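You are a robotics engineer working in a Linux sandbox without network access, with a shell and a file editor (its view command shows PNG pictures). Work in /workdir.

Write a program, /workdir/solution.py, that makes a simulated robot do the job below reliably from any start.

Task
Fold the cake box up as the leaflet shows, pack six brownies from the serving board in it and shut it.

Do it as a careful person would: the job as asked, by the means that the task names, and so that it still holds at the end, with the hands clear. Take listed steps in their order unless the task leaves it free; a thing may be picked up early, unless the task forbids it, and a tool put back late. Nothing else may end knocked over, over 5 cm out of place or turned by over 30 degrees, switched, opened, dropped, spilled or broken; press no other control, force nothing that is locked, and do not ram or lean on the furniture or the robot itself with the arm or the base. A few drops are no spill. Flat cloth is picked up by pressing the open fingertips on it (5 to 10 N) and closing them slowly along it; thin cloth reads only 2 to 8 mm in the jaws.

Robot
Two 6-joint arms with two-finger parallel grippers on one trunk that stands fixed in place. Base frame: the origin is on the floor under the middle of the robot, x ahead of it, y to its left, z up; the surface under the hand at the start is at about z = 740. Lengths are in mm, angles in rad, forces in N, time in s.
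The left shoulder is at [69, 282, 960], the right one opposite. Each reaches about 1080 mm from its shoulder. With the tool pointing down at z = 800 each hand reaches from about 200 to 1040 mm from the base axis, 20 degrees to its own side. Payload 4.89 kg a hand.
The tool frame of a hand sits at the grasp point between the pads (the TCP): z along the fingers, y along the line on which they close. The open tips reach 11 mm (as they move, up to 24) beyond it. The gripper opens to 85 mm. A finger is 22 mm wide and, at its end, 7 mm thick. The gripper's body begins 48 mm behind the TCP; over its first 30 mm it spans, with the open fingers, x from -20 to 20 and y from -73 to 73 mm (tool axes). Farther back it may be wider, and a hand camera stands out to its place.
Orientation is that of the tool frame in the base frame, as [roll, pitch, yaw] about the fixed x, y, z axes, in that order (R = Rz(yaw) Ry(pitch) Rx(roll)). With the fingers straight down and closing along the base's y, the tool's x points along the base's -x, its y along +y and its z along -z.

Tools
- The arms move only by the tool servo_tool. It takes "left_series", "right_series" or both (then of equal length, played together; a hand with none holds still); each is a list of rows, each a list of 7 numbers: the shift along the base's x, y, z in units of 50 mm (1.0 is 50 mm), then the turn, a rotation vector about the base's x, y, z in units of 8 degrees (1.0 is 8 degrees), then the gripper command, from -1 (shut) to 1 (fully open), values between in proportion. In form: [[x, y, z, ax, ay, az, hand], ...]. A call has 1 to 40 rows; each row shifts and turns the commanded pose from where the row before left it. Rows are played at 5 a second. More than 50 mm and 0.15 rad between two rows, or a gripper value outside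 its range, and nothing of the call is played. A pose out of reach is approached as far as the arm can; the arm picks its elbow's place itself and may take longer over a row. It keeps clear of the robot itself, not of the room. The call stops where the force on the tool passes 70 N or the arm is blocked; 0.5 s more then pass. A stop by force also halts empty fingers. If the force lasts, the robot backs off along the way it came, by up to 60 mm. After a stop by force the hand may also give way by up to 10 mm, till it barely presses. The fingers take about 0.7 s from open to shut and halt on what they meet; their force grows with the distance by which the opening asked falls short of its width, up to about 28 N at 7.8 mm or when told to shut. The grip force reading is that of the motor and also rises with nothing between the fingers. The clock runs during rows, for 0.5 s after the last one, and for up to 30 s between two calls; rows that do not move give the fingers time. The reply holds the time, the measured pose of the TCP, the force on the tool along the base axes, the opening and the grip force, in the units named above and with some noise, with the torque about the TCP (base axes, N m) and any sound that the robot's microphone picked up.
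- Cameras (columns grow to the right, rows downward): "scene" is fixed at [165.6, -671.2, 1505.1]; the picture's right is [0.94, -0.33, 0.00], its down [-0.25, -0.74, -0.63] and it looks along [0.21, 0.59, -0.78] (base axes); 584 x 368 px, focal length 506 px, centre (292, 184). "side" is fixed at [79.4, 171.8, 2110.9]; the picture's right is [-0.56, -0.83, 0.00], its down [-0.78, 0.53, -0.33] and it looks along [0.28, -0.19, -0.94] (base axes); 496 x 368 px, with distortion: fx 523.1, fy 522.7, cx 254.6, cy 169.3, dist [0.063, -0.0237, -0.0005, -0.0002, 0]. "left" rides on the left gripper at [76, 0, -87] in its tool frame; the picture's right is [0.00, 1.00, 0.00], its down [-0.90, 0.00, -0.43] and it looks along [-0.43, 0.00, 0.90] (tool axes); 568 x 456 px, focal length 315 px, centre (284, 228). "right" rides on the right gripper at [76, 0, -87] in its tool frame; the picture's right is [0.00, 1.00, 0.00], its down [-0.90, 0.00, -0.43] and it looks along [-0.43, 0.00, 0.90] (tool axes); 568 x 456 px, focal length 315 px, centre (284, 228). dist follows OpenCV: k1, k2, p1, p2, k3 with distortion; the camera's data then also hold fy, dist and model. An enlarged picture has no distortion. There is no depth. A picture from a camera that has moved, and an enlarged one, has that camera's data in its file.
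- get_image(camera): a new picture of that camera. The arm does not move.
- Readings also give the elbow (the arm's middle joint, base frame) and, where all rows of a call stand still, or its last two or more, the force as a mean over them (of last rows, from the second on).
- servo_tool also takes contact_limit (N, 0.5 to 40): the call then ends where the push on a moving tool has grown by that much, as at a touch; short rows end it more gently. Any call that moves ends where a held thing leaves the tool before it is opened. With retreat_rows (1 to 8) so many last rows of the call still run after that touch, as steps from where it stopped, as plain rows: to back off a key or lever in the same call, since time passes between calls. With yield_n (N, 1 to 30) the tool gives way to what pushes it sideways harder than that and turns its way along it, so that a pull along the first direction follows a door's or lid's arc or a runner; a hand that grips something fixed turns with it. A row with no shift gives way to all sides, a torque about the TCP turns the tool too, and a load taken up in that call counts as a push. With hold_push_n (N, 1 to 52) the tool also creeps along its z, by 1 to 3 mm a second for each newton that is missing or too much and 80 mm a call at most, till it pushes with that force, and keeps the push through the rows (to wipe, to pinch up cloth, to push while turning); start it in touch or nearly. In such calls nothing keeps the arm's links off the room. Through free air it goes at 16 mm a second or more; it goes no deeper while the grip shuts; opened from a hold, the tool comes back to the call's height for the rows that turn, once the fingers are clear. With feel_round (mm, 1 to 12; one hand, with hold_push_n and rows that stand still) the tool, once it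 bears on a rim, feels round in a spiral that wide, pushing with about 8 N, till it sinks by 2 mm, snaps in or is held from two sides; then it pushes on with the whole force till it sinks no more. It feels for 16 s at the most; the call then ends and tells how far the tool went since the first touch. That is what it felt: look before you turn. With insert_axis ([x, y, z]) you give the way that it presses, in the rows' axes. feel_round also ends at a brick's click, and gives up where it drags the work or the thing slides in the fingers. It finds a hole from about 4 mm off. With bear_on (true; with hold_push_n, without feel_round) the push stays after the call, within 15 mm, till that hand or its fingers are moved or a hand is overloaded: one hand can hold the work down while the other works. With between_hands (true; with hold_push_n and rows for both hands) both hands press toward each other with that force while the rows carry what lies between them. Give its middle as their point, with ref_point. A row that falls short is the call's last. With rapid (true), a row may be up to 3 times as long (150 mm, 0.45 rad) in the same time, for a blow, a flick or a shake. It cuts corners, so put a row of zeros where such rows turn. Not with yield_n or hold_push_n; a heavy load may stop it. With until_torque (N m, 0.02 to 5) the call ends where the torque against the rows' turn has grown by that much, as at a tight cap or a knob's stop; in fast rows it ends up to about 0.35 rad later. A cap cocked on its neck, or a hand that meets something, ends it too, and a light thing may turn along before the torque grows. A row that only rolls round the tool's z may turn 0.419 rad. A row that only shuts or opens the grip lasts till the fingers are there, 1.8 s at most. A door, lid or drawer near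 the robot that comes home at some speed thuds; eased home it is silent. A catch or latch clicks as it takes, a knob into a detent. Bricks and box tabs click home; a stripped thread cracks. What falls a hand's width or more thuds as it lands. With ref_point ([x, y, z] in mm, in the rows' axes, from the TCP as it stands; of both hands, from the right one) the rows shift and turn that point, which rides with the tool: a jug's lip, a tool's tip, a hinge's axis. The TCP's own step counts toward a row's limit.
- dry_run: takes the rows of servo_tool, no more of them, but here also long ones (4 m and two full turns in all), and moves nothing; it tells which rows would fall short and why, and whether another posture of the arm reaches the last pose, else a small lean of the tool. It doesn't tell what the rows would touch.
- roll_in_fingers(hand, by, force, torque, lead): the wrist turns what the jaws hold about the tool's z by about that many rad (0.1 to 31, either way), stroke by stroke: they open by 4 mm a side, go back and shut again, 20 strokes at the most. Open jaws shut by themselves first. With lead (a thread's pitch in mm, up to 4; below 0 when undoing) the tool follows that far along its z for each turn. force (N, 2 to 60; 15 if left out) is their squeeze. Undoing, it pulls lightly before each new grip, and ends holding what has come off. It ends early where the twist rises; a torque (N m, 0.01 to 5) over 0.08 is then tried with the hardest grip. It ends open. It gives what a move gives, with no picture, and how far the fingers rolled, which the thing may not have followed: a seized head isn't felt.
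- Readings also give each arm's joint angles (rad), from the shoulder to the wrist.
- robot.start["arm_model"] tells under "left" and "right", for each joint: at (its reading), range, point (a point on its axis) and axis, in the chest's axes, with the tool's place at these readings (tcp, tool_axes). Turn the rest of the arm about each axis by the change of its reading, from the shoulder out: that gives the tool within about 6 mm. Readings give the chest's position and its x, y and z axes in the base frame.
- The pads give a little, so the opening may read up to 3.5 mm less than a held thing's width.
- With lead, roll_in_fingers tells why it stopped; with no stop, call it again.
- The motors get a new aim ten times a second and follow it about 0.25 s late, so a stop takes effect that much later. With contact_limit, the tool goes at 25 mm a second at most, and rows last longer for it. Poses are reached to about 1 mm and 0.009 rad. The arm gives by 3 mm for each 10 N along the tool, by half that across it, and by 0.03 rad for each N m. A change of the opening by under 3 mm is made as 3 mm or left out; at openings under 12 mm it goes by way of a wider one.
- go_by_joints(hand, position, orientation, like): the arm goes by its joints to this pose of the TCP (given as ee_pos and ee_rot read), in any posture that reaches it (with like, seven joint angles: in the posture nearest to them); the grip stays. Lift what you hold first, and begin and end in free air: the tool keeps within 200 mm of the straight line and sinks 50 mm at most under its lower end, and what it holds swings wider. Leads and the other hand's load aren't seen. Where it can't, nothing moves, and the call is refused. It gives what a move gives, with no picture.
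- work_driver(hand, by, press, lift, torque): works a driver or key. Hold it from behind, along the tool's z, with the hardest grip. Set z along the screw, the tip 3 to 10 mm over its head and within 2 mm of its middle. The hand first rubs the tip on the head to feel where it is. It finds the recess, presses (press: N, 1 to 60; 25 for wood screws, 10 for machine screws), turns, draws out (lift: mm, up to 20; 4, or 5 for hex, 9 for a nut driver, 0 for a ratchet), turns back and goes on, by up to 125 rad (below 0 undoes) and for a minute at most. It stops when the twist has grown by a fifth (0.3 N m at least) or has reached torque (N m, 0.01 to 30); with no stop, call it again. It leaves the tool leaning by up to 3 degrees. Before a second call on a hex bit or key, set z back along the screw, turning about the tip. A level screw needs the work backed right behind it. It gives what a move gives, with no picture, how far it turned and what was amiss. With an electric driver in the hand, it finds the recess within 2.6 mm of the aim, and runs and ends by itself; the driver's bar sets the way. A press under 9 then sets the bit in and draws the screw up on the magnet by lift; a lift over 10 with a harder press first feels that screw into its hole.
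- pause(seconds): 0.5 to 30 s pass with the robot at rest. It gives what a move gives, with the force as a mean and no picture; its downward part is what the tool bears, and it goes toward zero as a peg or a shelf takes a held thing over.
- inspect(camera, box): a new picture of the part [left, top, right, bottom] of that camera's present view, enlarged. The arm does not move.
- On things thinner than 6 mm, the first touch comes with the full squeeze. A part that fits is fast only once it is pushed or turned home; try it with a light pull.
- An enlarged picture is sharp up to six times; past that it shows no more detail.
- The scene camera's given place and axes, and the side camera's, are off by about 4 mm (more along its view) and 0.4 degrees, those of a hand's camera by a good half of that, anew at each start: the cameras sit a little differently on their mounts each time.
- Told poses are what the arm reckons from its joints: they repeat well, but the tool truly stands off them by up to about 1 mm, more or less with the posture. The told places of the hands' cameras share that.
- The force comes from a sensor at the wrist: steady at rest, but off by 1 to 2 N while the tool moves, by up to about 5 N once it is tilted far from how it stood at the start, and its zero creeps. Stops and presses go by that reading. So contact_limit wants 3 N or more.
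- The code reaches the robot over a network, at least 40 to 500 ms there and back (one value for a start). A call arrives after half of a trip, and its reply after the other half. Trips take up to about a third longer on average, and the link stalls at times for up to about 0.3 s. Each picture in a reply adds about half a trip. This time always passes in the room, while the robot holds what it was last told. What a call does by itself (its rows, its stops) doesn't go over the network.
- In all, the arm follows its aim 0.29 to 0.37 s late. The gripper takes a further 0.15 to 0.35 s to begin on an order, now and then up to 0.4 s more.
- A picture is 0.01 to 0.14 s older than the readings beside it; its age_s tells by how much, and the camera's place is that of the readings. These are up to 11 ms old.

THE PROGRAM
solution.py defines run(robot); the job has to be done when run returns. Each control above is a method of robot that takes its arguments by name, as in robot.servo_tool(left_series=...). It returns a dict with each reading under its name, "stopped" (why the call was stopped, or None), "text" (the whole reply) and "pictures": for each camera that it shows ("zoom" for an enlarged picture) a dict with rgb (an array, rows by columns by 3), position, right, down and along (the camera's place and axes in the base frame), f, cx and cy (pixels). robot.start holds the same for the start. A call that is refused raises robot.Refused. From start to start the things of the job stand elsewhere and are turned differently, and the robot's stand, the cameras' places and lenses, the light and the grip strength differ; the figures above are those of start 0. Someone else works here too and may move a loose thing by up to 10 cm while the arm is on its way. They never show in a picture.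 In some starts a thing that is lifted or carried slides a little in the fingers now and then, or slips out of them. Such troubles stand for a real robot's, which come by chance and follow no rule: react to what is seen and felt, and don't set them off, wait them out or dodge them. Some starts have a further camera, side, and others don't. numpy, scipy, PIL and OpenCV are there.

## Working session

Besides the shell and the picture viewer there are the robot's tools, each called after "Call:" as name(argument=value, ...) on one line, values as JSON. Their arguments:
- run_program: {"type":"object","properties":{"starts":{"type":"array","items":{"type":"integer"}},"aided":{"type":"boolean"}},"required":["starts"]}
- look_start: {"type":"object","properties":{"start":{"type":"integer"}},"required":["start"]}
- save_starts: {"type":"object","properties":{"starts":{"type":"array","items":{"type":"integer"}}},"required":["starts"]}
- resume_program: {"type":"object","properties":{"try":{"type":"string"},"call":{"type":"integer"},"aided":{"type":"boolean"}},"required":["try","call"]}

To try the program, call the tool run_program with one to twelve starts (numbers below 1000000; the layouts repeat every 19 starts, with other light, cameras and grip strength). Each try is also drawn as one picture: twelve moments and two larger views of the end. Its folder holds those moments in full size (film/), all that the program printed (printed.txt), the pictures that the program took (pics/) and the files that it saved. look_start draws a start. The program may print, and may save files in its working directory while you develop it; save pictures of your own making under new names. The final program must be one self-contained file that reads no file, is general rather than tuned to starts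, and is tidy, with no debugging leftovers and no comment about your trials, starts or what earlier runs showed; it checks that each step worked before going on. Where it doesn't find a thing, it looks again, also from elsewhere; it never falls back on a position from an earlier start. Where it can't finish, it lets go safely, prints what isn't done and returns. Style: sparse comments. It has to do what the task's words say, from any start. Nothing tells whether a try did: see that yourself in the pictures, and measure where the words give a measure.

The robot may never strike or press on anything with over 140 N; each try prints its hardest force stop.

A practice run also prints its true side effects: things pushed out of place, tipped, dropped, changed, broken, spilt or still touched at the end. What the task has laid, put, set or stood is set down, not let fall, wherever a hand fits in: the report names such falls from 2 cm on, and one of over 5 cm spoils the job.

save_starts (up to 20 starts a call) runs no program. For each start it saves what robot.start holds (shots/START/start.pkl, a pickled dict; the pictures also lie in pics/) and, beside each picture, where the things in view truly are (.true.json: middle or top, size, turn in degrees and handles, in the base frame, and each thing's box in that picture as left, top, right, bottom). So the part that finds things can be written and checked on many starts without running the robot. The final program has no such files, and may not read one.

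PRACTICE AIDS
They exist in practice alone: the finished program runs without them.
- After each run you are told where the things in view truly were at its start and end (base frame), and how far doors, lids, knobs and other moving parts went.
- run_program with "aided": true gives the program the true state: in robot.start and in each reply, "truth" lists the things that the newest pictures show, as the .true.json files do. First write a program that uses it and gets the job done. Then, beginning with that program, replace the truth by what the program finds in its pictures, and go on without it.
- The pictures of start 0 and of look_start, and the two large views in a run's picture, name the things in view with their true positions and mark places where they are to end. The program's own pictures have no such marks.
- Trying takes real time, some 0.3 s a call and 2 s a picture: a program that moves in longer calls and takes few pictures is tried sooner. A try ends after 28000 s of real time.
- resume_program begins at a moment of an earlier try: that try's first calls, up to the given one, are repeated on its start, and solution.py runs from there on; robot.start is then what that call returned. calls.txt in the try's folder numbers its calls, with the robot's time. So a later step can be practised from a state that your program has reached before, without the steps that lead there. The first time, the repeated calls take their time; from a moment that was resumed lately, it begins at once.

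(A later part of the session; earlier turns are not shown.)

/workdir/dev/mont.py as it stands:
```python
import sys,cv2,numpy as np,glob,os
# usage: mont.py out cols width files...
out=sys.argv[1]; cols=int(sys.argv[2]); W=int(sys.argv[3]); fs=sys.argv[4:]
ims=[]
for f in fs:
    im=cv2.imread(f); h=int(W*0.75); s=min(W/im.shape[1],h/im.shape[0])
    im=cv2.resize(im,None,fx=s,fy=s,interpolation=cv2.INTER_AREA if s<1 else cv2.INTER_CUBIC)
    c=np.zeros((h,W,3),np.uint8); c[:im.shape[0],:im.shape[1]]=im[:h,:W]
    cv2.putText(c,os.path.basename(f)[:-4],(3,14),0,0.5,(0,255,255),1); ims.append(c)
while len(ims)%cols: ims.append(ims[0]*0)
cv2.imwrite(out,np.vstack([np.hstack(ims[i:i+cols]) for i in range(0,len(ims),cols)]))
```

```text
truly, at the end (base frame, mm): cake box middle [630.0, 146.0, 741.0], turned 139.0 degrees; brownie middle [614.0, 199.0, 754.0], turned -130.0 degrees; cake box inside top [629.0, 144.0, 743.0], turned 139.0 degrees; brownie middle [648.0, 169.0, 754.0], turned -131.0 degrees; brownie middle [683.0, 138.0, 754.0], turned 139.0 degrees; brownie middle [574.0, 153.0, 754.0], turned -131.0 degrees; brownie middle [609.0, 123.0, 754.0], turned -131.0 degrees; brownie middle [644.0, 93.0, 754.0], turned -130.0 degrees; cake box right front ear middle [640.0, 247.0, 761.0], turned to 89.5 degrees (shut 90.0, open 0.0); cake box right side middle [568.0, 199.0, 761.0], turned to 89.1 degrees (shut 90.0, open 0.0); cake box right lid wing middle [569.0, 192.0, 764.0], turned to 92.7 degrees (shut 90.0, open 0.0)
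truly, parts that move: cake box right side turns from 90 (shut) to 0 (open) degrees: 0 at the start, 0 to 149.7 on the way, 89.1 at the end; cake box right front ear turns from 90 (shut) to 0 (open) degrees: 0 at the start, -39.6 to 159.6 on the way, 89.5 at the end; cake box front wall turns from 90 (shut) to 0 (open) degrees: -0 at the start, -0.1 to 90.9 on the way, 89.2 at the end; cake box wall top turns from 90 (shut) to 0 (open) degrees: 0 at the start, 0 to 105.6 on the way, 91.1 at the end; cake box right back ear turns from 90 (shut) to 0 (open) degrees: 0 at the start, -39.5 to 157 on the way, 89.2 at the end; cake box inner wall turns from 90 (shut) to 0 (open) degrees: 0 at the start, -2 to 106.9 on the way, 87.8 at the end; cake box back wall turns from 90 (shut) to 0 (open) degrees: -0 at the start, -0.1 to 90.6 on the way, 86.8 at the end; cake box left lid wing turns from 90 (shut) to 0 (open) degrees: 0 at the start, 0 to 172 on the way, 93.2 at the end
The box is folded, packed with six brownies and shut.

start 333: the program ran to its end; ended at 1069 s after 423 calls; force stops 0; side effects: none; picture: runs/189_start333/film.png
truly, at the start (base frame, mm): cake box middle [617.0, 173.0, 742.0], turned -67.0 degrees; brownie middle [739.0, 25.0, 759.0], turned 43.0 degrees; cake box inside top [619.0, 174.0, 743.0], turned -67.0 degrees; brownie middle [788.0, 77.0, 759.0], turned 47.0 degrees; brownie middle [690.0, -28.0, 759.0], turned 50.0 degrees; brownie middle [635.0, -75.0, 759.0], turned 46.0 degrees; brownie middle [536.0, -180.0, 759.0], turned 48.0 degrees; brownie middle [586.0, -127.0, 759.0], turned 41.0 degrees; leaflet middle [760.0, -198.0, 873.0], turned -136.0 degrees; cake box left back ear middle [675.0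, 307.0, 742.0], turned to 0.0 degrees (shut 90.0, open 0.0); cake box left lid wing middle [775.0, 339.0, 741.0], turned to 0.0 degrees (shut 90.0, open 0.0); cake box left side middle [578.0, 266.0, 742.0], turned to -0.0 degrees (shut 90.0, open 0.0); serving board middle [661.0, -50.0, 744.0], turned 45.0 degrees; cake box back wall middle [715.0, 214.0, 742.0], turned to -0.1 degrees (shut 90.0, open 0.0); cake box lid middle [808.0, 254.0, 741.0], turned to 0.1 degrees (shut 90.0, open 0.0); cake box lid flap middle [897.0, 291.0, 741.0], turned to 0.0 degrees (shut 90.0, open 0.0)
truly, at the end (base frame, mm): cake box middle [527.0, 86.0, 741.0], turned -46.0 degrees; brownie middle [474.0, 100.0, 754.0], turned 44.0 degrees; cake box inside top [528.0, 87.0, 743.0], turned -46.0 degrees; brownie middle [505.0, 68.0, 754.0], turned 44.0 degrees; brownie middle [537.0, 34.0, 754.0], turned 44.0 degrees; brownie middle [517.0, 142.0, 754.0], turned 43.0 degrees; brownie middle [549.0, 109.0, 754.0], turned 44.0 degrees; brownie middle [581.0, 74.0, 754.0], turned 43.0 degrees; cake box left back ear middle [546.0, 186.0, 761.0], turned to 89.2 degrees (shut 90.0, open 0.0); cake box left lid wing middle [478.0, 144.0, 764.0], turned to 93.1 degrees (shut 90.0, open 0.0); cake box left side middle [470.0, 145.0, 761.0], turned to 89.6 degrees (shut 90.0, open 0.0); leaflet middle [760.0, -198.0, 873.0], turned -136.0 degrees; cake box back wall middle [590.0, 146.0, 761.0], turned to 86.8 degrees (shut 90.0, open 0.0); cake box lid middle [532.0, 91.0, 779.0], turned to 94.1 degrees (shut 90.0, open 0.0); cake box right front ear middle [506.0, -13.0, 761.0], turned to 89.5 degrees (shut 90.0, open 0.0)
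truly, parts that move: cake box left back ear turns from 90 (shut) to 0 (open) degrees: 0 at the start, -57.2 to 156.6 on the way, 89.2 at the end; cake box left lid wing turns from 90 (shut) to 0 (open) degrees: 0 at the start, 0 to 172 on the way, 93.1 at the end; cake box left side turns from 90 (shut) to 0 (open) degrees: -0 at the start, -0 to 154.2 on the way, 89.6 at the end; cake box back wall turns from 90 (shut) to 0 (open) degrees: -0.1 at the start, -0.3 to 90.6 on the way, 86.8 at the end; cake box lid turns from 90 (shut) to 0 (open) degrees: 0.1 at the start, -0.9 to 94.1 on the way, 94.1 at the end; cake box lid flap turns from 90 (shut) to 0 (open) degrees: 0 at the start, 0 to 107.5 on the way, 85.2 at the end; cake box right front ear turns from 90 (shut) to 0 (open) degrees: -0 at the start, -57.3 to 158.1 on the way, 89.5 at the end; cake box left front ear turns from 90 (shut) to 0 (open) degrees: -0 at the start, -57.3 to 155.8 on the way, 89.5 at the end
The box is folded, packed with six brownies and shut.
```

```bash
cd /workdir; rm -f /tmp/ends/*; mkdir -p /tmp/ends; for d in runs/189_start*; do cp $(ls $d/pics/*.png | tail -1) /tmp/ends/$(basename $d).png; done; python dev/mont.py /tmp/ends.png 4 400 /tmp/ends/*.png; cmp solution.py dev/sol_184.py && echo same; wc solution.py; ls runs | tail -14
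```

```text
same
 1337  7714 65451 solution.py
183_start338
183_start339
189_start333
189_start5000
189_start5033
189_start5039
189_start5042
189_start5049
189_start5059
189_start5064
189_start5067
189_start5070
189_start5071
189_start5080
```

View /tmp/ends.png

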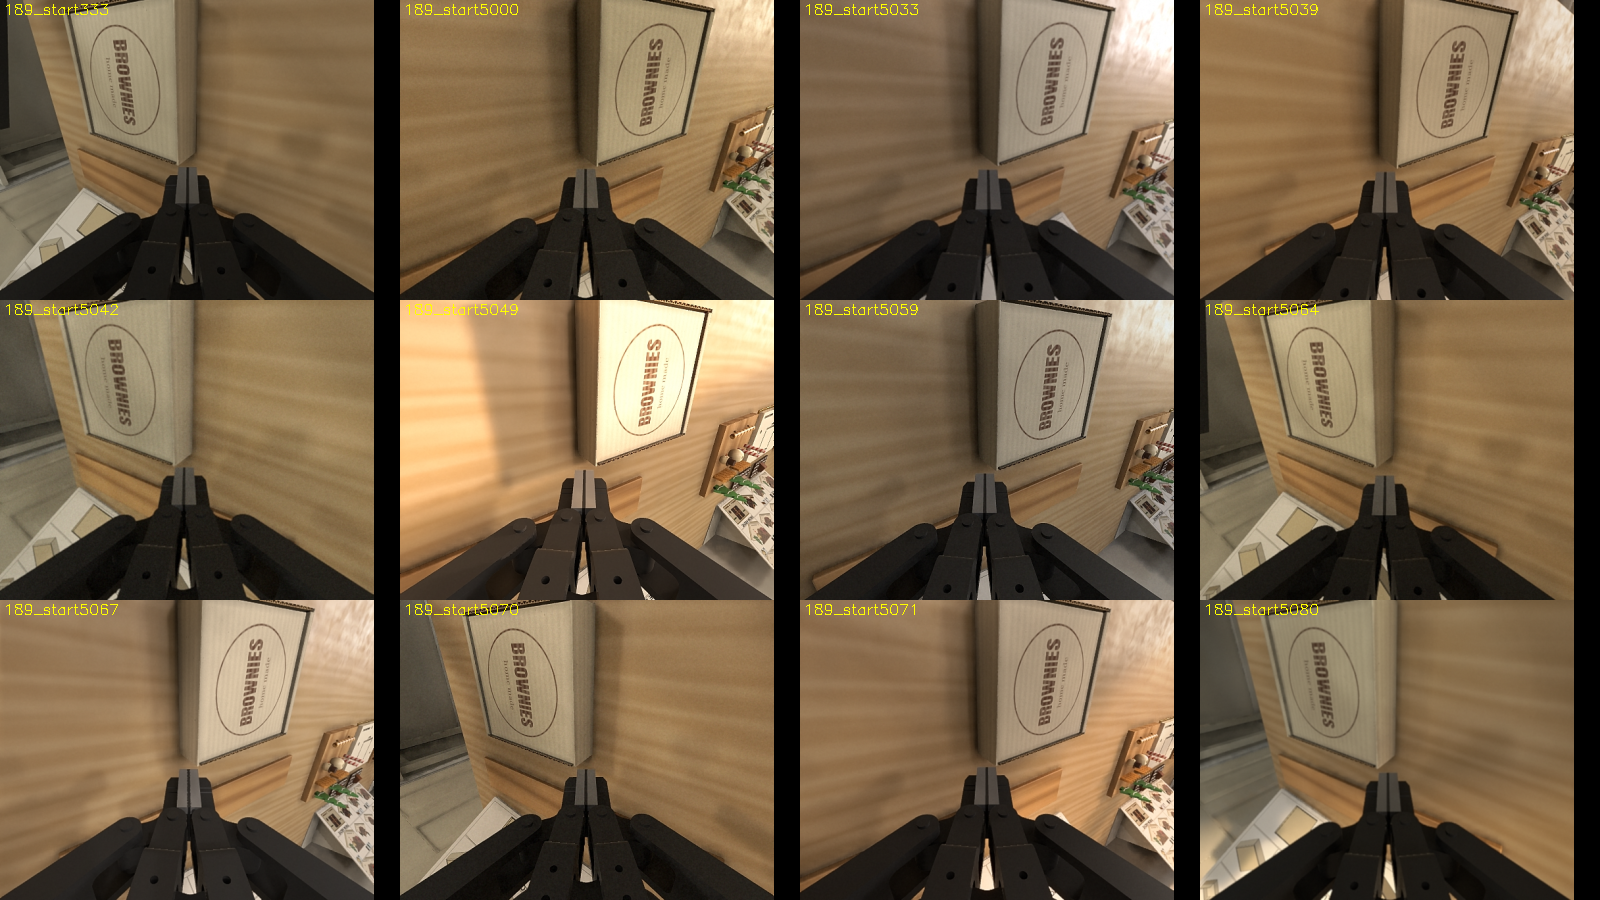

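```bash
cd /workdir; sed -n 1,520p solution.py
```

```text
"""Fold the cake box as its leaflet shows, pack six brownies in it and shut it.

One hand holds the card down while the other folds. Card springs back, so each crease is
bent well past the angle at which it is to rest. Lengths are in mm, angles in degrees.
"""
import re
from contextlib import suppress
from itertools import product

import cv2
import numpy as np
from scipy.optimize import least_squares
from scipy.spatial.transform import Rotation

TABLE = 740.0
NEAR, BACK, UP = np.eye(3)

# The blank in its own frame: x across, y toward the lid, z up from the table.
CARD = 3.0
SIDE_HINGE, SIDE_WIDTH = 81.3, 39.7
EAR_HINGE = 83.0
FRONT_HINGE, BACK_HINGE, WALL = -86.5, 86.6, 39.0
WING_HINGE, WING_WIDTH = 77.0, 31.5
LID_LENGTH, FLAP_WIDTH = 163.2, 30.2
FLAP_HINGE = BACK_HINGE + WALL + LID_LENGTH

BROWNIE, BROWNIE_HEIGHT = 38.0, 22.0
BOARD_LENGTH, BOARD_WIDTH, BOARD_HEIGHT = 440.0, 75.0, 8.0

# Half the breadth of a fingertip, measured across the line on which the fingers close.
FINGER = 11.0


class Stuck(Exception):
    """A step did not work out."""


def sin(angle):
    return np.sin(np.radians(angle))


def cos(angle):
    return np.cos(np.radians(angle))


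def polar(radius, angle):
    return radius * np.array([cos(angle), sin(angle)])


def bearing(vector):
    return np.degrees(np.arctan2(vector[1], vector[0]))


def wrap(angle, period=360):
    return (angle + period / 2) % period - period / 2


def unit(vector):
    return np.asarray(vector, float) / np.linalg.norm(vector)


def rotation(vector):
    return Rotation.from_rotvec(vector).as_matrix()


def tip_reach(opening):
    return np.interp(opening, [0, 20, 45, 65, 85], [23.7, 23.5, 21.5, 17.5, 11.0])


def tip_of(pose):
    return pose[0] + pose[1][:, 2] * tip_reach(pose[2])


def raised(pose, height):
    return pose[0] + UP * height, *pose[1:]


class Frame:
    """A frame on the table whose y points along `heading`; `side` = -1 mirrors its x."""

    def __init__(self, x, y, heading, side=1):
        self.origin, self.heading, self.side = np.array([x, y, TABLE]), heading, side
        self.axes = np.array([[side * sin(heading), cos(heading), 0],
                              [-side * cos(heading), sin(heading), 0], [0, 0, 1]])

    def shifted(self, dx, dy, turn=0):
        return Frame(*self.to_base([dx, dy, 0])[:2], self.heading + turn, self.side)

    def squared_to(self, other, turn=0):
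        """This frame, turned by quarter turns till it points about like `other`, and on by `turn`."""
        heading = other.heading + wrap(self.heading - other.heading, 90) + turn
        return Frame(*self.origin[:2], heading, other.side)

    def to_base(self, points):
        return np.asarray(points, float) @ self.axes.T + self.origin

    def from_base(self, points):
        return (np.asarray(points, float) - self.origin) @ self.axes

    def patch(self, xs, ys, z):
        """A level grid of points in the base frame, with one row for each y."""
        return self.to_base(np.dstack([*np.meshgrid(xs, ys), np.full((len(ys), len(xs)), z)]))

    def pose(self, at, opening=0, lean=0, toward=BACK, camera=NEAR):
        """The hand with the middle of its fingertips at `at`, leaning to the side `toward`."""
        z = self.axes @ (-unit(toward) * sin(lean) - UP * cos(lean))
        y = unit(np.cross(z, self.axes @ camera))
        return self.to_base(at) - z * tip_reach(opening), np.c_[np.cross(y, z), y, z], opening

    def grip(self, z, opening, lean):
        """The hand round what stands at the origin, with the lowest corner of its fingertips at z."""
        return self.pose([-5 * sin(lean), 0, z + FINGER * sin(lean)], opening, lean, NEAR)

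    def jaws(self, one, other):
        """The hand with the inner corners of its fingertips at two points (y, z)."""
        front, back = sorted((np.array(one, float), np.array(other, float)), key=lambda p: p[0])
        return self.pose([0, *(front + back) / 2], np.linalg.norm(back - front), -bearing(back - front))


# ---------------------------------------------------------------- arms


class Arm:
    """Kinematics and rough shape of one arm."""

    JOINTS = [0, 1, 3, 4, 5, 6]

    def __init__(self, model, chest):
        self.zero, self.limits, self.points, self.axes = (
            np.array(model[key], float)[self.JOINTS] for key in ("at", "range", "point", "axis"))
        self.points += chest
        self.limits[2, 0] += 0.25  # short of a straight elbow
        self.axes /= np.linalg.norm(self.axes, axis=1, keepdims=True)
        self.tcp = np.add(model["tcp"], chest)
        self.tool = Rotation.from_matrix(np.transpose(model["tool_axes"])).as_matrix()

    def forward(self, joints):
        turned, shift, points, axes = np.eye(3), np.zeros(3), [], []
        for point, axis, turn in zip(self.points, self.axes,
                                     rotation(self.axes * (joints - self.zero)[:, None])):
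            points.append(turned @ point + shift)
            axes.append(turned @ axis)
            shift, turned = shift + turned @ (point - turn @ point), turned @ turn
        return turned @ self.tcp + shift, turned @ self.tool, np.array(points), np.array(axes)

    def inverse(self, joints, pose):
        """Joints for the pose, near the given ones, and their margin (rad; below 0: no reach)."""
        for _ in range(30):
            tcp, tool, points, axes = self.forward(joints)
            error = np.r_[pose[0] - tcp, 300 * Rotation.from_matrix(pose[1] @ tool.T).as_rotvec()]
            if np.linalg.norm(error) < 0.5:
                break
            jacobian = np.r_[np.cross(axes, tcp - points).T, 300 * axes.T]
            step = jacobian.T @ np.linalg.solve(jacobian @ jacobian.T + 25 * np.eye(6), error)
            joints = joints + step * min(1, 0.3 / np.abs(step).max())
        else:
            return joints, -1.0
        wrist_radius = np.linalg.norm((points[4] - points[0])[:2])
        return joints, min(*(joints - self.limits[:, 0]), *(self.limits[:, 1] - joints),
                           abs(np.sin(joints[4])), (wrist_radius - 160) / 150)

    def capsules(self, joints, opening):
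        tcp, tool, points, axes = self.forward(joints)
        tip, y, spread = tip_reach(opening), opening / 2, opening / 85
        hand = [((0, 0, -80), (0, 0, -270), 42), ((40, 0, -120), (80, 0, -100), 25),
                ((-43, 0, -92), (-43, 0, -110), 22)]
        for s in (-1, 1):
            hand += [((0, s * (y + 3), tip - 8), (0, s * (y + 5), tip - 42), 12),
                     ((0, s * (y + 5), tip - 45), (0, s * 20, -70), 19),
                     ((0, s * (y + 18), tip - 52), (0, s * (53 + 12 * spread), -62 - 22 * spread), 17)]
        out = axes[1] * np.sign(axes[1] @ (points[1] - points[0]))
        elbow = points[2] + out * ((points[1] - points[2]) @ out)
        down = axes[4] * np.sign(axes[4] @ (tcp - points[4]))
        links = [(points[4] - 15 * down, points[4] + 100 * down), (points[4], points[3] - 15 * out),
                 (points[3], points[2]), (points[2], elbow + 15 * out), (elbow, points[1])]
        return (np.r_[np.array([part[:2] for part in hand]) @ tool.T + tcp, links],
                np.r_[[part[2] for part in hand], 45, 45, 45, 62, 60])


def clearance(one, other):
    """The smallest gap between two sets of capsules."""
    u, v = np.diff(one[0], axis=1), np.diff(other[0], axis=1).transpose(1, 0, 2)
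    w = one[0][:, None, 0] - other[0][None, :, 0]
    uu, vv, uv, uw, vw = ((a * b).sum(-1) for a, b in ((u, u), (v, v), (u, v), (u, w), (v, w)))
    s = np.clip((uv * vw - uw * vv) / np.maximum(uu * vv - uv * uv, 1e-6), 0, 1)
    t = np.clip((uv * s + vw) / vv, 0, 1)
    s = np.clip((uv * t - uw) / uu, 0, 1)
    gap = np.linalg.norm(w + u * s[..., None] - v * t[..., None], axis=-1)
    return (gap - one[1][:, None] - other[1]).min()


class Hand:
    """One hand, moved through poses (TCP, tool axes, opening)."""

    def __init__(self, robot, name, readings):
        self.robot, self.name, self.readings = robot, name, readings
        self.arm = Arm(readings["arm_model"][name], readings["chest position"])
        self.aim = (*self.measured(), self.read("gripper_width").clip(0, 85))
        self.other, self.clicks = None, 0
        self.camera_error, self.wood_hues = np.zeros(6), []

    def read(self, key):
        return np.array(self.readings[f"{self.name}_{key}"], float)

    def measured(self):
        return self.read("ee_pos"), Rotation.from_euler("xyz", self.read("ee_rot")).as_matrix()

    def joints(self):
        return self.read("joint angles")[Arm.JOINTS]

    def tip(self):
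        return tip_of((*self.measured(), self.aim[2]))

    def wait(self):
        self.readings.update(self.robot.pause(seconds=0.6))

    def force(self):
        self.wait()
        return self.read("mean force")

    def is_gripping(self):
        """The fingers bear on something, however lightly."""
        forces = []
        for _ in range(5):
            self.wait()
            forces.append(self.read("grasp_force"))
        return np.mean(forces) > 0.45

    def view(self):
        self.readings.update(self.robot.get_image(camera=self.name))
        view = View(self.readings["pictures"][self.name], self.camera_error, self.wood_hues)
        self.wood_hues = view.wood_hues
        return view

    def overhang(self, view):
        """How far along the fingers a held brownie's face toward the camera is seen to reach."""
        tcp, tool = self.measured()
        face = [[(BROWNIE / 2 - 1, y, z) for y in range(-8, 9, 4)] for z in np.arange(12, 55, 0.5)]
        return 12 + 0.5 * np.cumprod(view.sample(view.dark, tcp + face @ tool.T).mean(1) > 0.5).sum()

    def offset(self, shift, opening=None):
        return self.aim[0] + shift, self.aim[1], self.aim[2] if opening is None else opening

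    def path(self, poses, step):
        path = [self.aim]
        for tcp, tool, opening in poses:
            tcp0, tool0, opening0 = path[-1]
            turn = Rotation.from_matrix(tool @ tool0.T).as_rotvec()
            count = int(np.ceil(max(np.linalg.norm(tcp - tcp0) / step, np.linalg.norm(turn) / 0.13, 0.5)))
            for k in np.arange(1, count + 1) / count:
                path.append((tcp0 + k * (tcp - tcp0), rotation(k * turn) @ tool0,
                             opening0 + k * (opening - opening0)))
        return path[1:]

    def postures(self, path):
        joints = self.joints()
        for pose in path:
            joints, margin = self.arm.inverse(joints, pose)
            yield margin, self.arm.capsules(joints, pose[2])

    def ease(self, poses, other=None):
        """How well the arm goes through the poses, with the other hand where it is or at `other`.

        Below 0 it meets a joint's limit or the other arm; at 1 it has room to spare.
        """
        *_, (limit, obstacle) = self.other.postures(self.other.path([other or self.other.aim], 60))
        postures = list(self.postures(self.path(poses, 40)))
        if other:
            postures = postures[len(self.path(poses[:1], 40)) - 1:]
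        return min(1, limit / 0.4 if other else 1,
                   *(min(margin / 0.4, clearance(shape, obstacle) / 20) for margin, shape in postures))

    def move(self, *poses, **options):
        if self.ease(poses) < 0:
            raise Stuck(f"the {self.name} arm has no room for a move")
        return self.play(*poses, **options)

    def play(self, *poses, step=40, rest=0, **options):
        """Go through the poses, `step` mm a row. Tells whether a touch ended the move."""
        path = self.path(poses, step)
        path += path[-1:] * rest
        while path:
            rows = [[*(b[0] - a[0]) / 50, *Rotation.from_matrix(b[1] @ a[1].T).as_rotvec(degrees=True) / 8,
                     np.clip(b[2] / 42.5 - 1, -1, 1)] for a, b in zip([self.aim] + path, path[:40])]
            reply = self.robot.servo_tool(**{self.name + "_series": np.array(rows).tolist()}, **options)
            self.readings.update(reply)
            self.clicks += "".join(re.findall(r"heard:.*", reply["text"])).count("click")
            if not reply["stopped"]:
                self.aim, path = path[len(rows) - 1], path[len(rows):]
                continue
            row = re.search(r"row (\d+)", reply["stopped"])
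            done = min(int(row[1]), len(rows)) if row else len(rows)
            self.aim = (*self.measured(), path[done - 1][2])
            if "left the tool" in reply["stopped"]:
                path = self.path(path[done:], max(step, 5))
            elif "contact_limit" in options:
                return True
            else:
                raise Stuck(f"the {self.name} hand was stopped: {reply['stopped']}")
        return False

    def touch(self, pose):
        return self.move(pose, step=1.5, contact_limit=3)

    def press(self, force):
        self.move(self.aim, rest=5, hold_push_n=force, bear_on=True, insert_axis=[0, 0, -1])
        self.aim = (*self.measured(), self.aim[2])

    def let_go(self, shift=(0, 0, 0), step=8):
        """End a press. Its aim lay deeper than the hand, so the aim is taken anew in free air."""
        self.move(self.offset(UP * 30), self.offset(UP * 36 + shift), step=step, rest=3)
        self.aim = (*self.measured(), self.aim[2])

    def release(self):
        self.move(self.offset(0, 46), rest=3)
        self.move(self.offset(UP * 70), step=20)

    def withdraw(self):
        """Set down a brownie, if one is held, let go and rise."""
        self.aim = (*self.measured(), self.aim[2])
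        if BROWNIE - 3.5 < self.aim[2] < BROWNIE:
            self.play(self.offset(UP * (TABLE + 3 - self.tip()[2])), step=3, contact_limit=4)
        self.play(self.offset(0, min(85, self.aim[2] + 12)), rest=3)
        self.play(self.offset(UP * max(0, TABLE + 220 - self.tip()[2])), step=10)

    def travel(self, pose, height=70):
        """Go to a pose, round the other hand and with the fingertips at least `height` up on the way."""
        ends = [raised(end, max(0, TABLE + height - tip_of(end)[2])) for end in (self.aim, pose)]
        ways = [[*ends, pose]]
        if self.ease(ways[0]) < 0.6:
            away = unit(((ends[0][0] + ends[1][0]) / 2 - self.other.aim[0]) * (1, 1, 0))
            ways += [[ends[0], *((end[0] + shift, *end[1:]) for end in ends), ends[1], pose]
                     for shift in (away * 50, away * 100)]
        self.move(*max(ways, key=lambda way: self.ease(way) - len(way) / 50), rest=1)


# ---------------------------------------------------------------- vision


class View:
    """A picture and its camera; `error` shifts and turns the camera in its own axes.

    `wood_hues` are the table's hues in that camera's earlier pictures.
    """

    def __init__(self, picture, error=np.zeros(6), wood_hues=()):
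        self.picture = picture
        self.place(error)
        self.rgb = np.asarray(picture["rgb"], np.float32) + 2
        smooth = np.log(cv2.GaussianBlur(self.rgb, (0, 0), 1.0))
        self.hue, self.light = smooth[..., 2] - smooth[..., 0], smooth[..., 1]
        self.green = self.light - (smooth[..., 0] + smooth[..., 2]) / 2
        lit = self.light > np.percentile(self.light, 80) - 0.6
        # The table is the warmest of the colours that fill much of the picture.
        hues = self.hue[lit]
        hue = np.percentile(hues, 4)
        for _ in range(4):
            hue = np.percentile(hues[(hues > hue - 0.1) & (hues < hue + 0.2)], 40)
        self.wood_hues = [*wood_hues, hue + 0.015]
        self.wood_hue = sorted(self.wood_hues)[len(self.wood_hues) // 4]
        # Overexposed card looks white: where red is clipped, nothing counts as paler than card.
        excess = np.maximum(self.hue - self.wood_hue - 0.3, 0) * (smooth[..., 0] > np.log(251))
        self.hue -= excess
        self.rgb[..., 0] *= np.exp(excess)
        wood = lit & (np.abs(self.hue - self.wood_hue) < 0.08)
        self.wood_light, self.wood_green = np.median(self.light[wood]), np.median(self.green[wood])
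        # A brownie's top is reddish brown.
        self.cake = np.float32((self.light < self.wood_light - 0.15) & (self.hue < self.wood_hue + 0.33)
                               & (self.green < self.wood_green - 0.065))
        self.dark = np.maximum(self.cake, self.light < self.wood_light - 1.45)

    def place(self, error):
        told = np.transpose([self.picture[key] for key in ("right", "down", "along")])
        self.origin = self.picture["position"] + told @ error[:3]
        self.axes = told @ rotation(error[3:])

    def pixels(self, points):
        local = (points - self.origin) @ self.axes
        return (self.picture["f"] * local[..., :2] / np.maximum(local[..., 2:], 1)
                + [self.picture["cx"] - 0.5, self.picture["cy"] - 0.5])

    def points(self, pixels, z):
        """Where the pixels' rays meet the level z."""
        flat = (pixels - np.array([self.picture["cx"] - 0.5, self.picture["cy"] - 0.5])) / self.picture["f"]
        rays = flat @ self.axes[:, :2].T + self.axes[:, 2]
        return self.origin + rays * ((z - self.origin[2]) / rays[..., 2])[..., None]

    def sample(self, image, points):
        pixels = self.pixels(points).astype(np.float32)
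        return cv2.remap(image, pixels[..., 0], pixels[..., 1], cv2.INTER_LINEAR, borderValue=[np.nan] * 4)

    def card_map(self):
        """1 on card, whose hue lies between the wood's and white, 0 elsewhere, NaN on cake and in shade."""
        card = np.interp(self.hue - self.wood_hue, [0, 0.26, 0.33, 0.41], [0, 1, 1, 0])
        return np.float32(np.where((self.light > self.wood_light - 0.7) & (self.cake == 0), card, np.nan))


def outline(*corners, z=CARD, sides=(1, -1)):
    """Points and outward normals along a line that has the card on its left, and its mirror image."""
    rows = []
    for a, b in zip(np.array(corners, float), np.array(corners[1:], float)):
        along, length = unit(b - a), np.linalg.norm(b - a)
        for t in np.arange(2 + (length - 4) % 4 / 2, length - 1.9, 4):
            x, y = a + along * t
            rows += [(s * x, y, z, s * along[1], -along[0], 0) for s in sides]
    return np.array(rows)


def side_outline(s):
    return outline((84.7, -133.5), (109, -133.5), (119.5, -113.5), (119.5, -83), (121, -83), (121, 83),
                   (119.5, 83), (119.5, 108), (109, 128), (84.7, 128), sides=[s])


def wing_outline(s):
    return outline((85, 133.1), (93, 139.6), (101, 149.6), (108.5, 163.6), (108.5, 270), (77, 282), sides=[s])


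FRONT = outline((0, -169.5), (28, -169.5), (31, -172.5), (59, -172.5), (62, -169.5), (76.5, -169.5),
                (79.5, -132.3))
FRONT_WALL = outline((83.5, -125.5), (83.5, -96))
SLOTS = np.r_[outline((27, -77.3), (63.5, -77.3)), outline((63.5, -81.7), (27, -81.7))]
BACK_WALL = outline((83, 96), (83, 125.6))
FLAP = outline((72, 288.8), (61, 319), (0, 319))
LID = np.r_[wing_outline(1), wing_outline(-1), FLAP]
BLANK = np.r_[FRONT, side_outline(1), side_outline(-1), LID]
FRONT_RIM = outline((0, -88), (80.9, -88), z=41.5)
RIM = np.r_[FRONT_RIM, outline((80.9, -88), (80.9, 80), z=41.5)]


def search(views, edges, frame, radius, turns):
    """The frame, within `radius` of the given one, in which level edges match the pictures best."""
    cell, middle = 4.0, edges[:, :3].mean(0)
    arm = int(np.linalg.norm(edges[:, :3] - middle, axis=1).max() / cell) + 5
    half = int(radius / cell) + arm
    centre = frame.to_base(middle)
    xs, ys = np.mgrid[-half:half + 1, -half:half + 1]
    grid = centre + cell * np.dstack([xs, ys, np.zeros_like(xs)])
    maps = np.array([view.sample(view.card_map(), grid) for view in views]) - 0.5
    card = (np.nansum(maps, 0) / np.maximum(np.isfinite(maps).sum(0), 1)).astype(np.float32)
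    best = (-1, frame)
    for turn in turns:
        axes = frame.shifted(0, 0, turn).axes
        kernel = np.zeros((2 * arm + 1,) * 2, np.float32)
        for out in (-11, -5, 5, 11):
            cells = np.rint((edges[:, :3] + out * edges[:, 3:] - middle) @ axes.T / cell).astype(int) + arm
            np.add.at(kernel, (cells[:, 0], cells[:, 1]), -np.sign(out) / (2 * len(edges)))
        score = cv2.filter2D(card, -1, kernel)[arm:-arm, arm:-arm]
        if score.max() > best[0]:
            found = grid[arm:-arm, arm:-arm][np.unravel_index(score.argmax(), score.shape)] - axes @ middle
            best = (score.max(), Frame(*found[:2], frame.heading + turn, frame.side))
    return best


def find_edges(view, frame, edges, reach):
    """Which edge points show a step from card to wood within `reach`, and at which pixels."""
    offsets = np.arange(-reach - 2, reach + 2.1, 0.5)
    points, normals = frame.to_base(edges[:, :3]), edges[:, 3:] @ frame.axes.T
    lines = points[:, None] + normals[:, None] * offsets[:, None]
    rgb = np.mean([view.sample(view.rgb, lines + t * np.cross(UP, normals)[:, None])
                   for t in (-1.5, -0.5, 0.5, 1.5)], 0)
    red = rgb[..., 0]
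    pale = (rgb[..., 2] * np.exp(-view.wood_hue) - red) / 0.33
    inside = sum(pale[:, k:k - 8] for k in range(4)) / 4
    outside = sum(pale[:, k + 5:pale.shape[1] + k - 3] for k in range(4)) / 4
    level = red[:, 1:-7]
    plausible = ((inside > 0.55 * level) & (inside < 1.6 * level) & (outside < 0.5 * level)
                 & (red[:, 7:-1] > 0.25 * level) & (level > 0.55 * np.exp(view.wood_light)))
    step = np.nan_to_num(inside - outside)
    peak = np.where(plausible, step, 0).argmax(1).clip(1, step.shape[1] - 2)
    rows = np.arange(len(edges))
    before, top, after = (step[rows, peak + k] for k in (-1, 0, 1))
    found = plausible[rows, peak] & (top > 0.45 * level[rows, peak]) & (top >= np.maximum(before, after))
    at = offsets[peak + 4] + 0.25 * (after - before) / np.maximum(2 * top - before - after, 1e-3)
    beyond = points[:, None] + normals[:, None] * np.add.outer(at, [6, 9, 12])[..., None]
    found &= np.nansum(view.sample(view.cake, beyond), 1) < 1.5
    return found, view.pixels(points + normals * at[:, None])[found]


def fit(views, frame, edges, calibrate=False):
    """Refine a frame on the edges in the views of one camera, with that camera's error if asked.

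    Returns the frame, the error and which edge points were seen in their place.
    """
    error = np.zeros(6 if calibrate else 0)
    spread = np.array([100, 100, 100, 3, 3, 8, 0.005, 0.005, 0.005])[:3 + len(error)]

    def misfit(values, matches, slack):
        moved, gaps = frame.shifted(*values[:3]), []
        for view, (found, pixels) in zip(views, matches):
            if calibrate:
                view.place(values[3:])
            seen = moved.from_base(view.points(pixels, TABLE + edges[found, 2]))
            gaps.extend(((seen - edges[found, :3]) * edges[found, 3:]).sum(1))
        return np.r_[slack * np.arctan(np.divide(gaps, slack)), 2 * values / spread]

    for reach in (14, 10, 6, 3):
        matches = [find_edges(view, frame, edges, reach) for view in views]
        values = least_squares(misfit, np.r_[0, 0, 0, error], args=(matches, reach / 2), x_scale="jac").x
        misfit(values, matches, 1)
        frame, error = frame.shifted(*values[:3]), values[3:]
    return frame, error, np.any([find_edges(view, frame, edges, 2)[0] for view in views], 0)


def firmness(edges, seen):
    """How many of the seen edge points' worth fix a frame in its worst direction."""
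    points, normals = edges[seen, :3] - edges[:, :3].mean(0), edges[seen, 3:]
    rows = np.c_[normals[:, :2], np.cross(points, normals)[:, 2] / 60]
    return np.linalg.eigvalsh(rows.T @ rows)[0]


def lid_behind(view, frame):
    """The tray looks alike from all sides: its back is the side beyond which there is more card."""
    def card_beyond(turned):
        behind = turned.patch(np.arange(-60, 61, 10), np.arange(100, 141, 10), 41)
        return max(0, np.nansum(view.sample(view.card_map(), behind) - 0.5))

    return max((frame.shifted(0, 0, turn) for turn in (0, 90, -90, 180)), key=card_beyond)


class Brownie(Frame):
```

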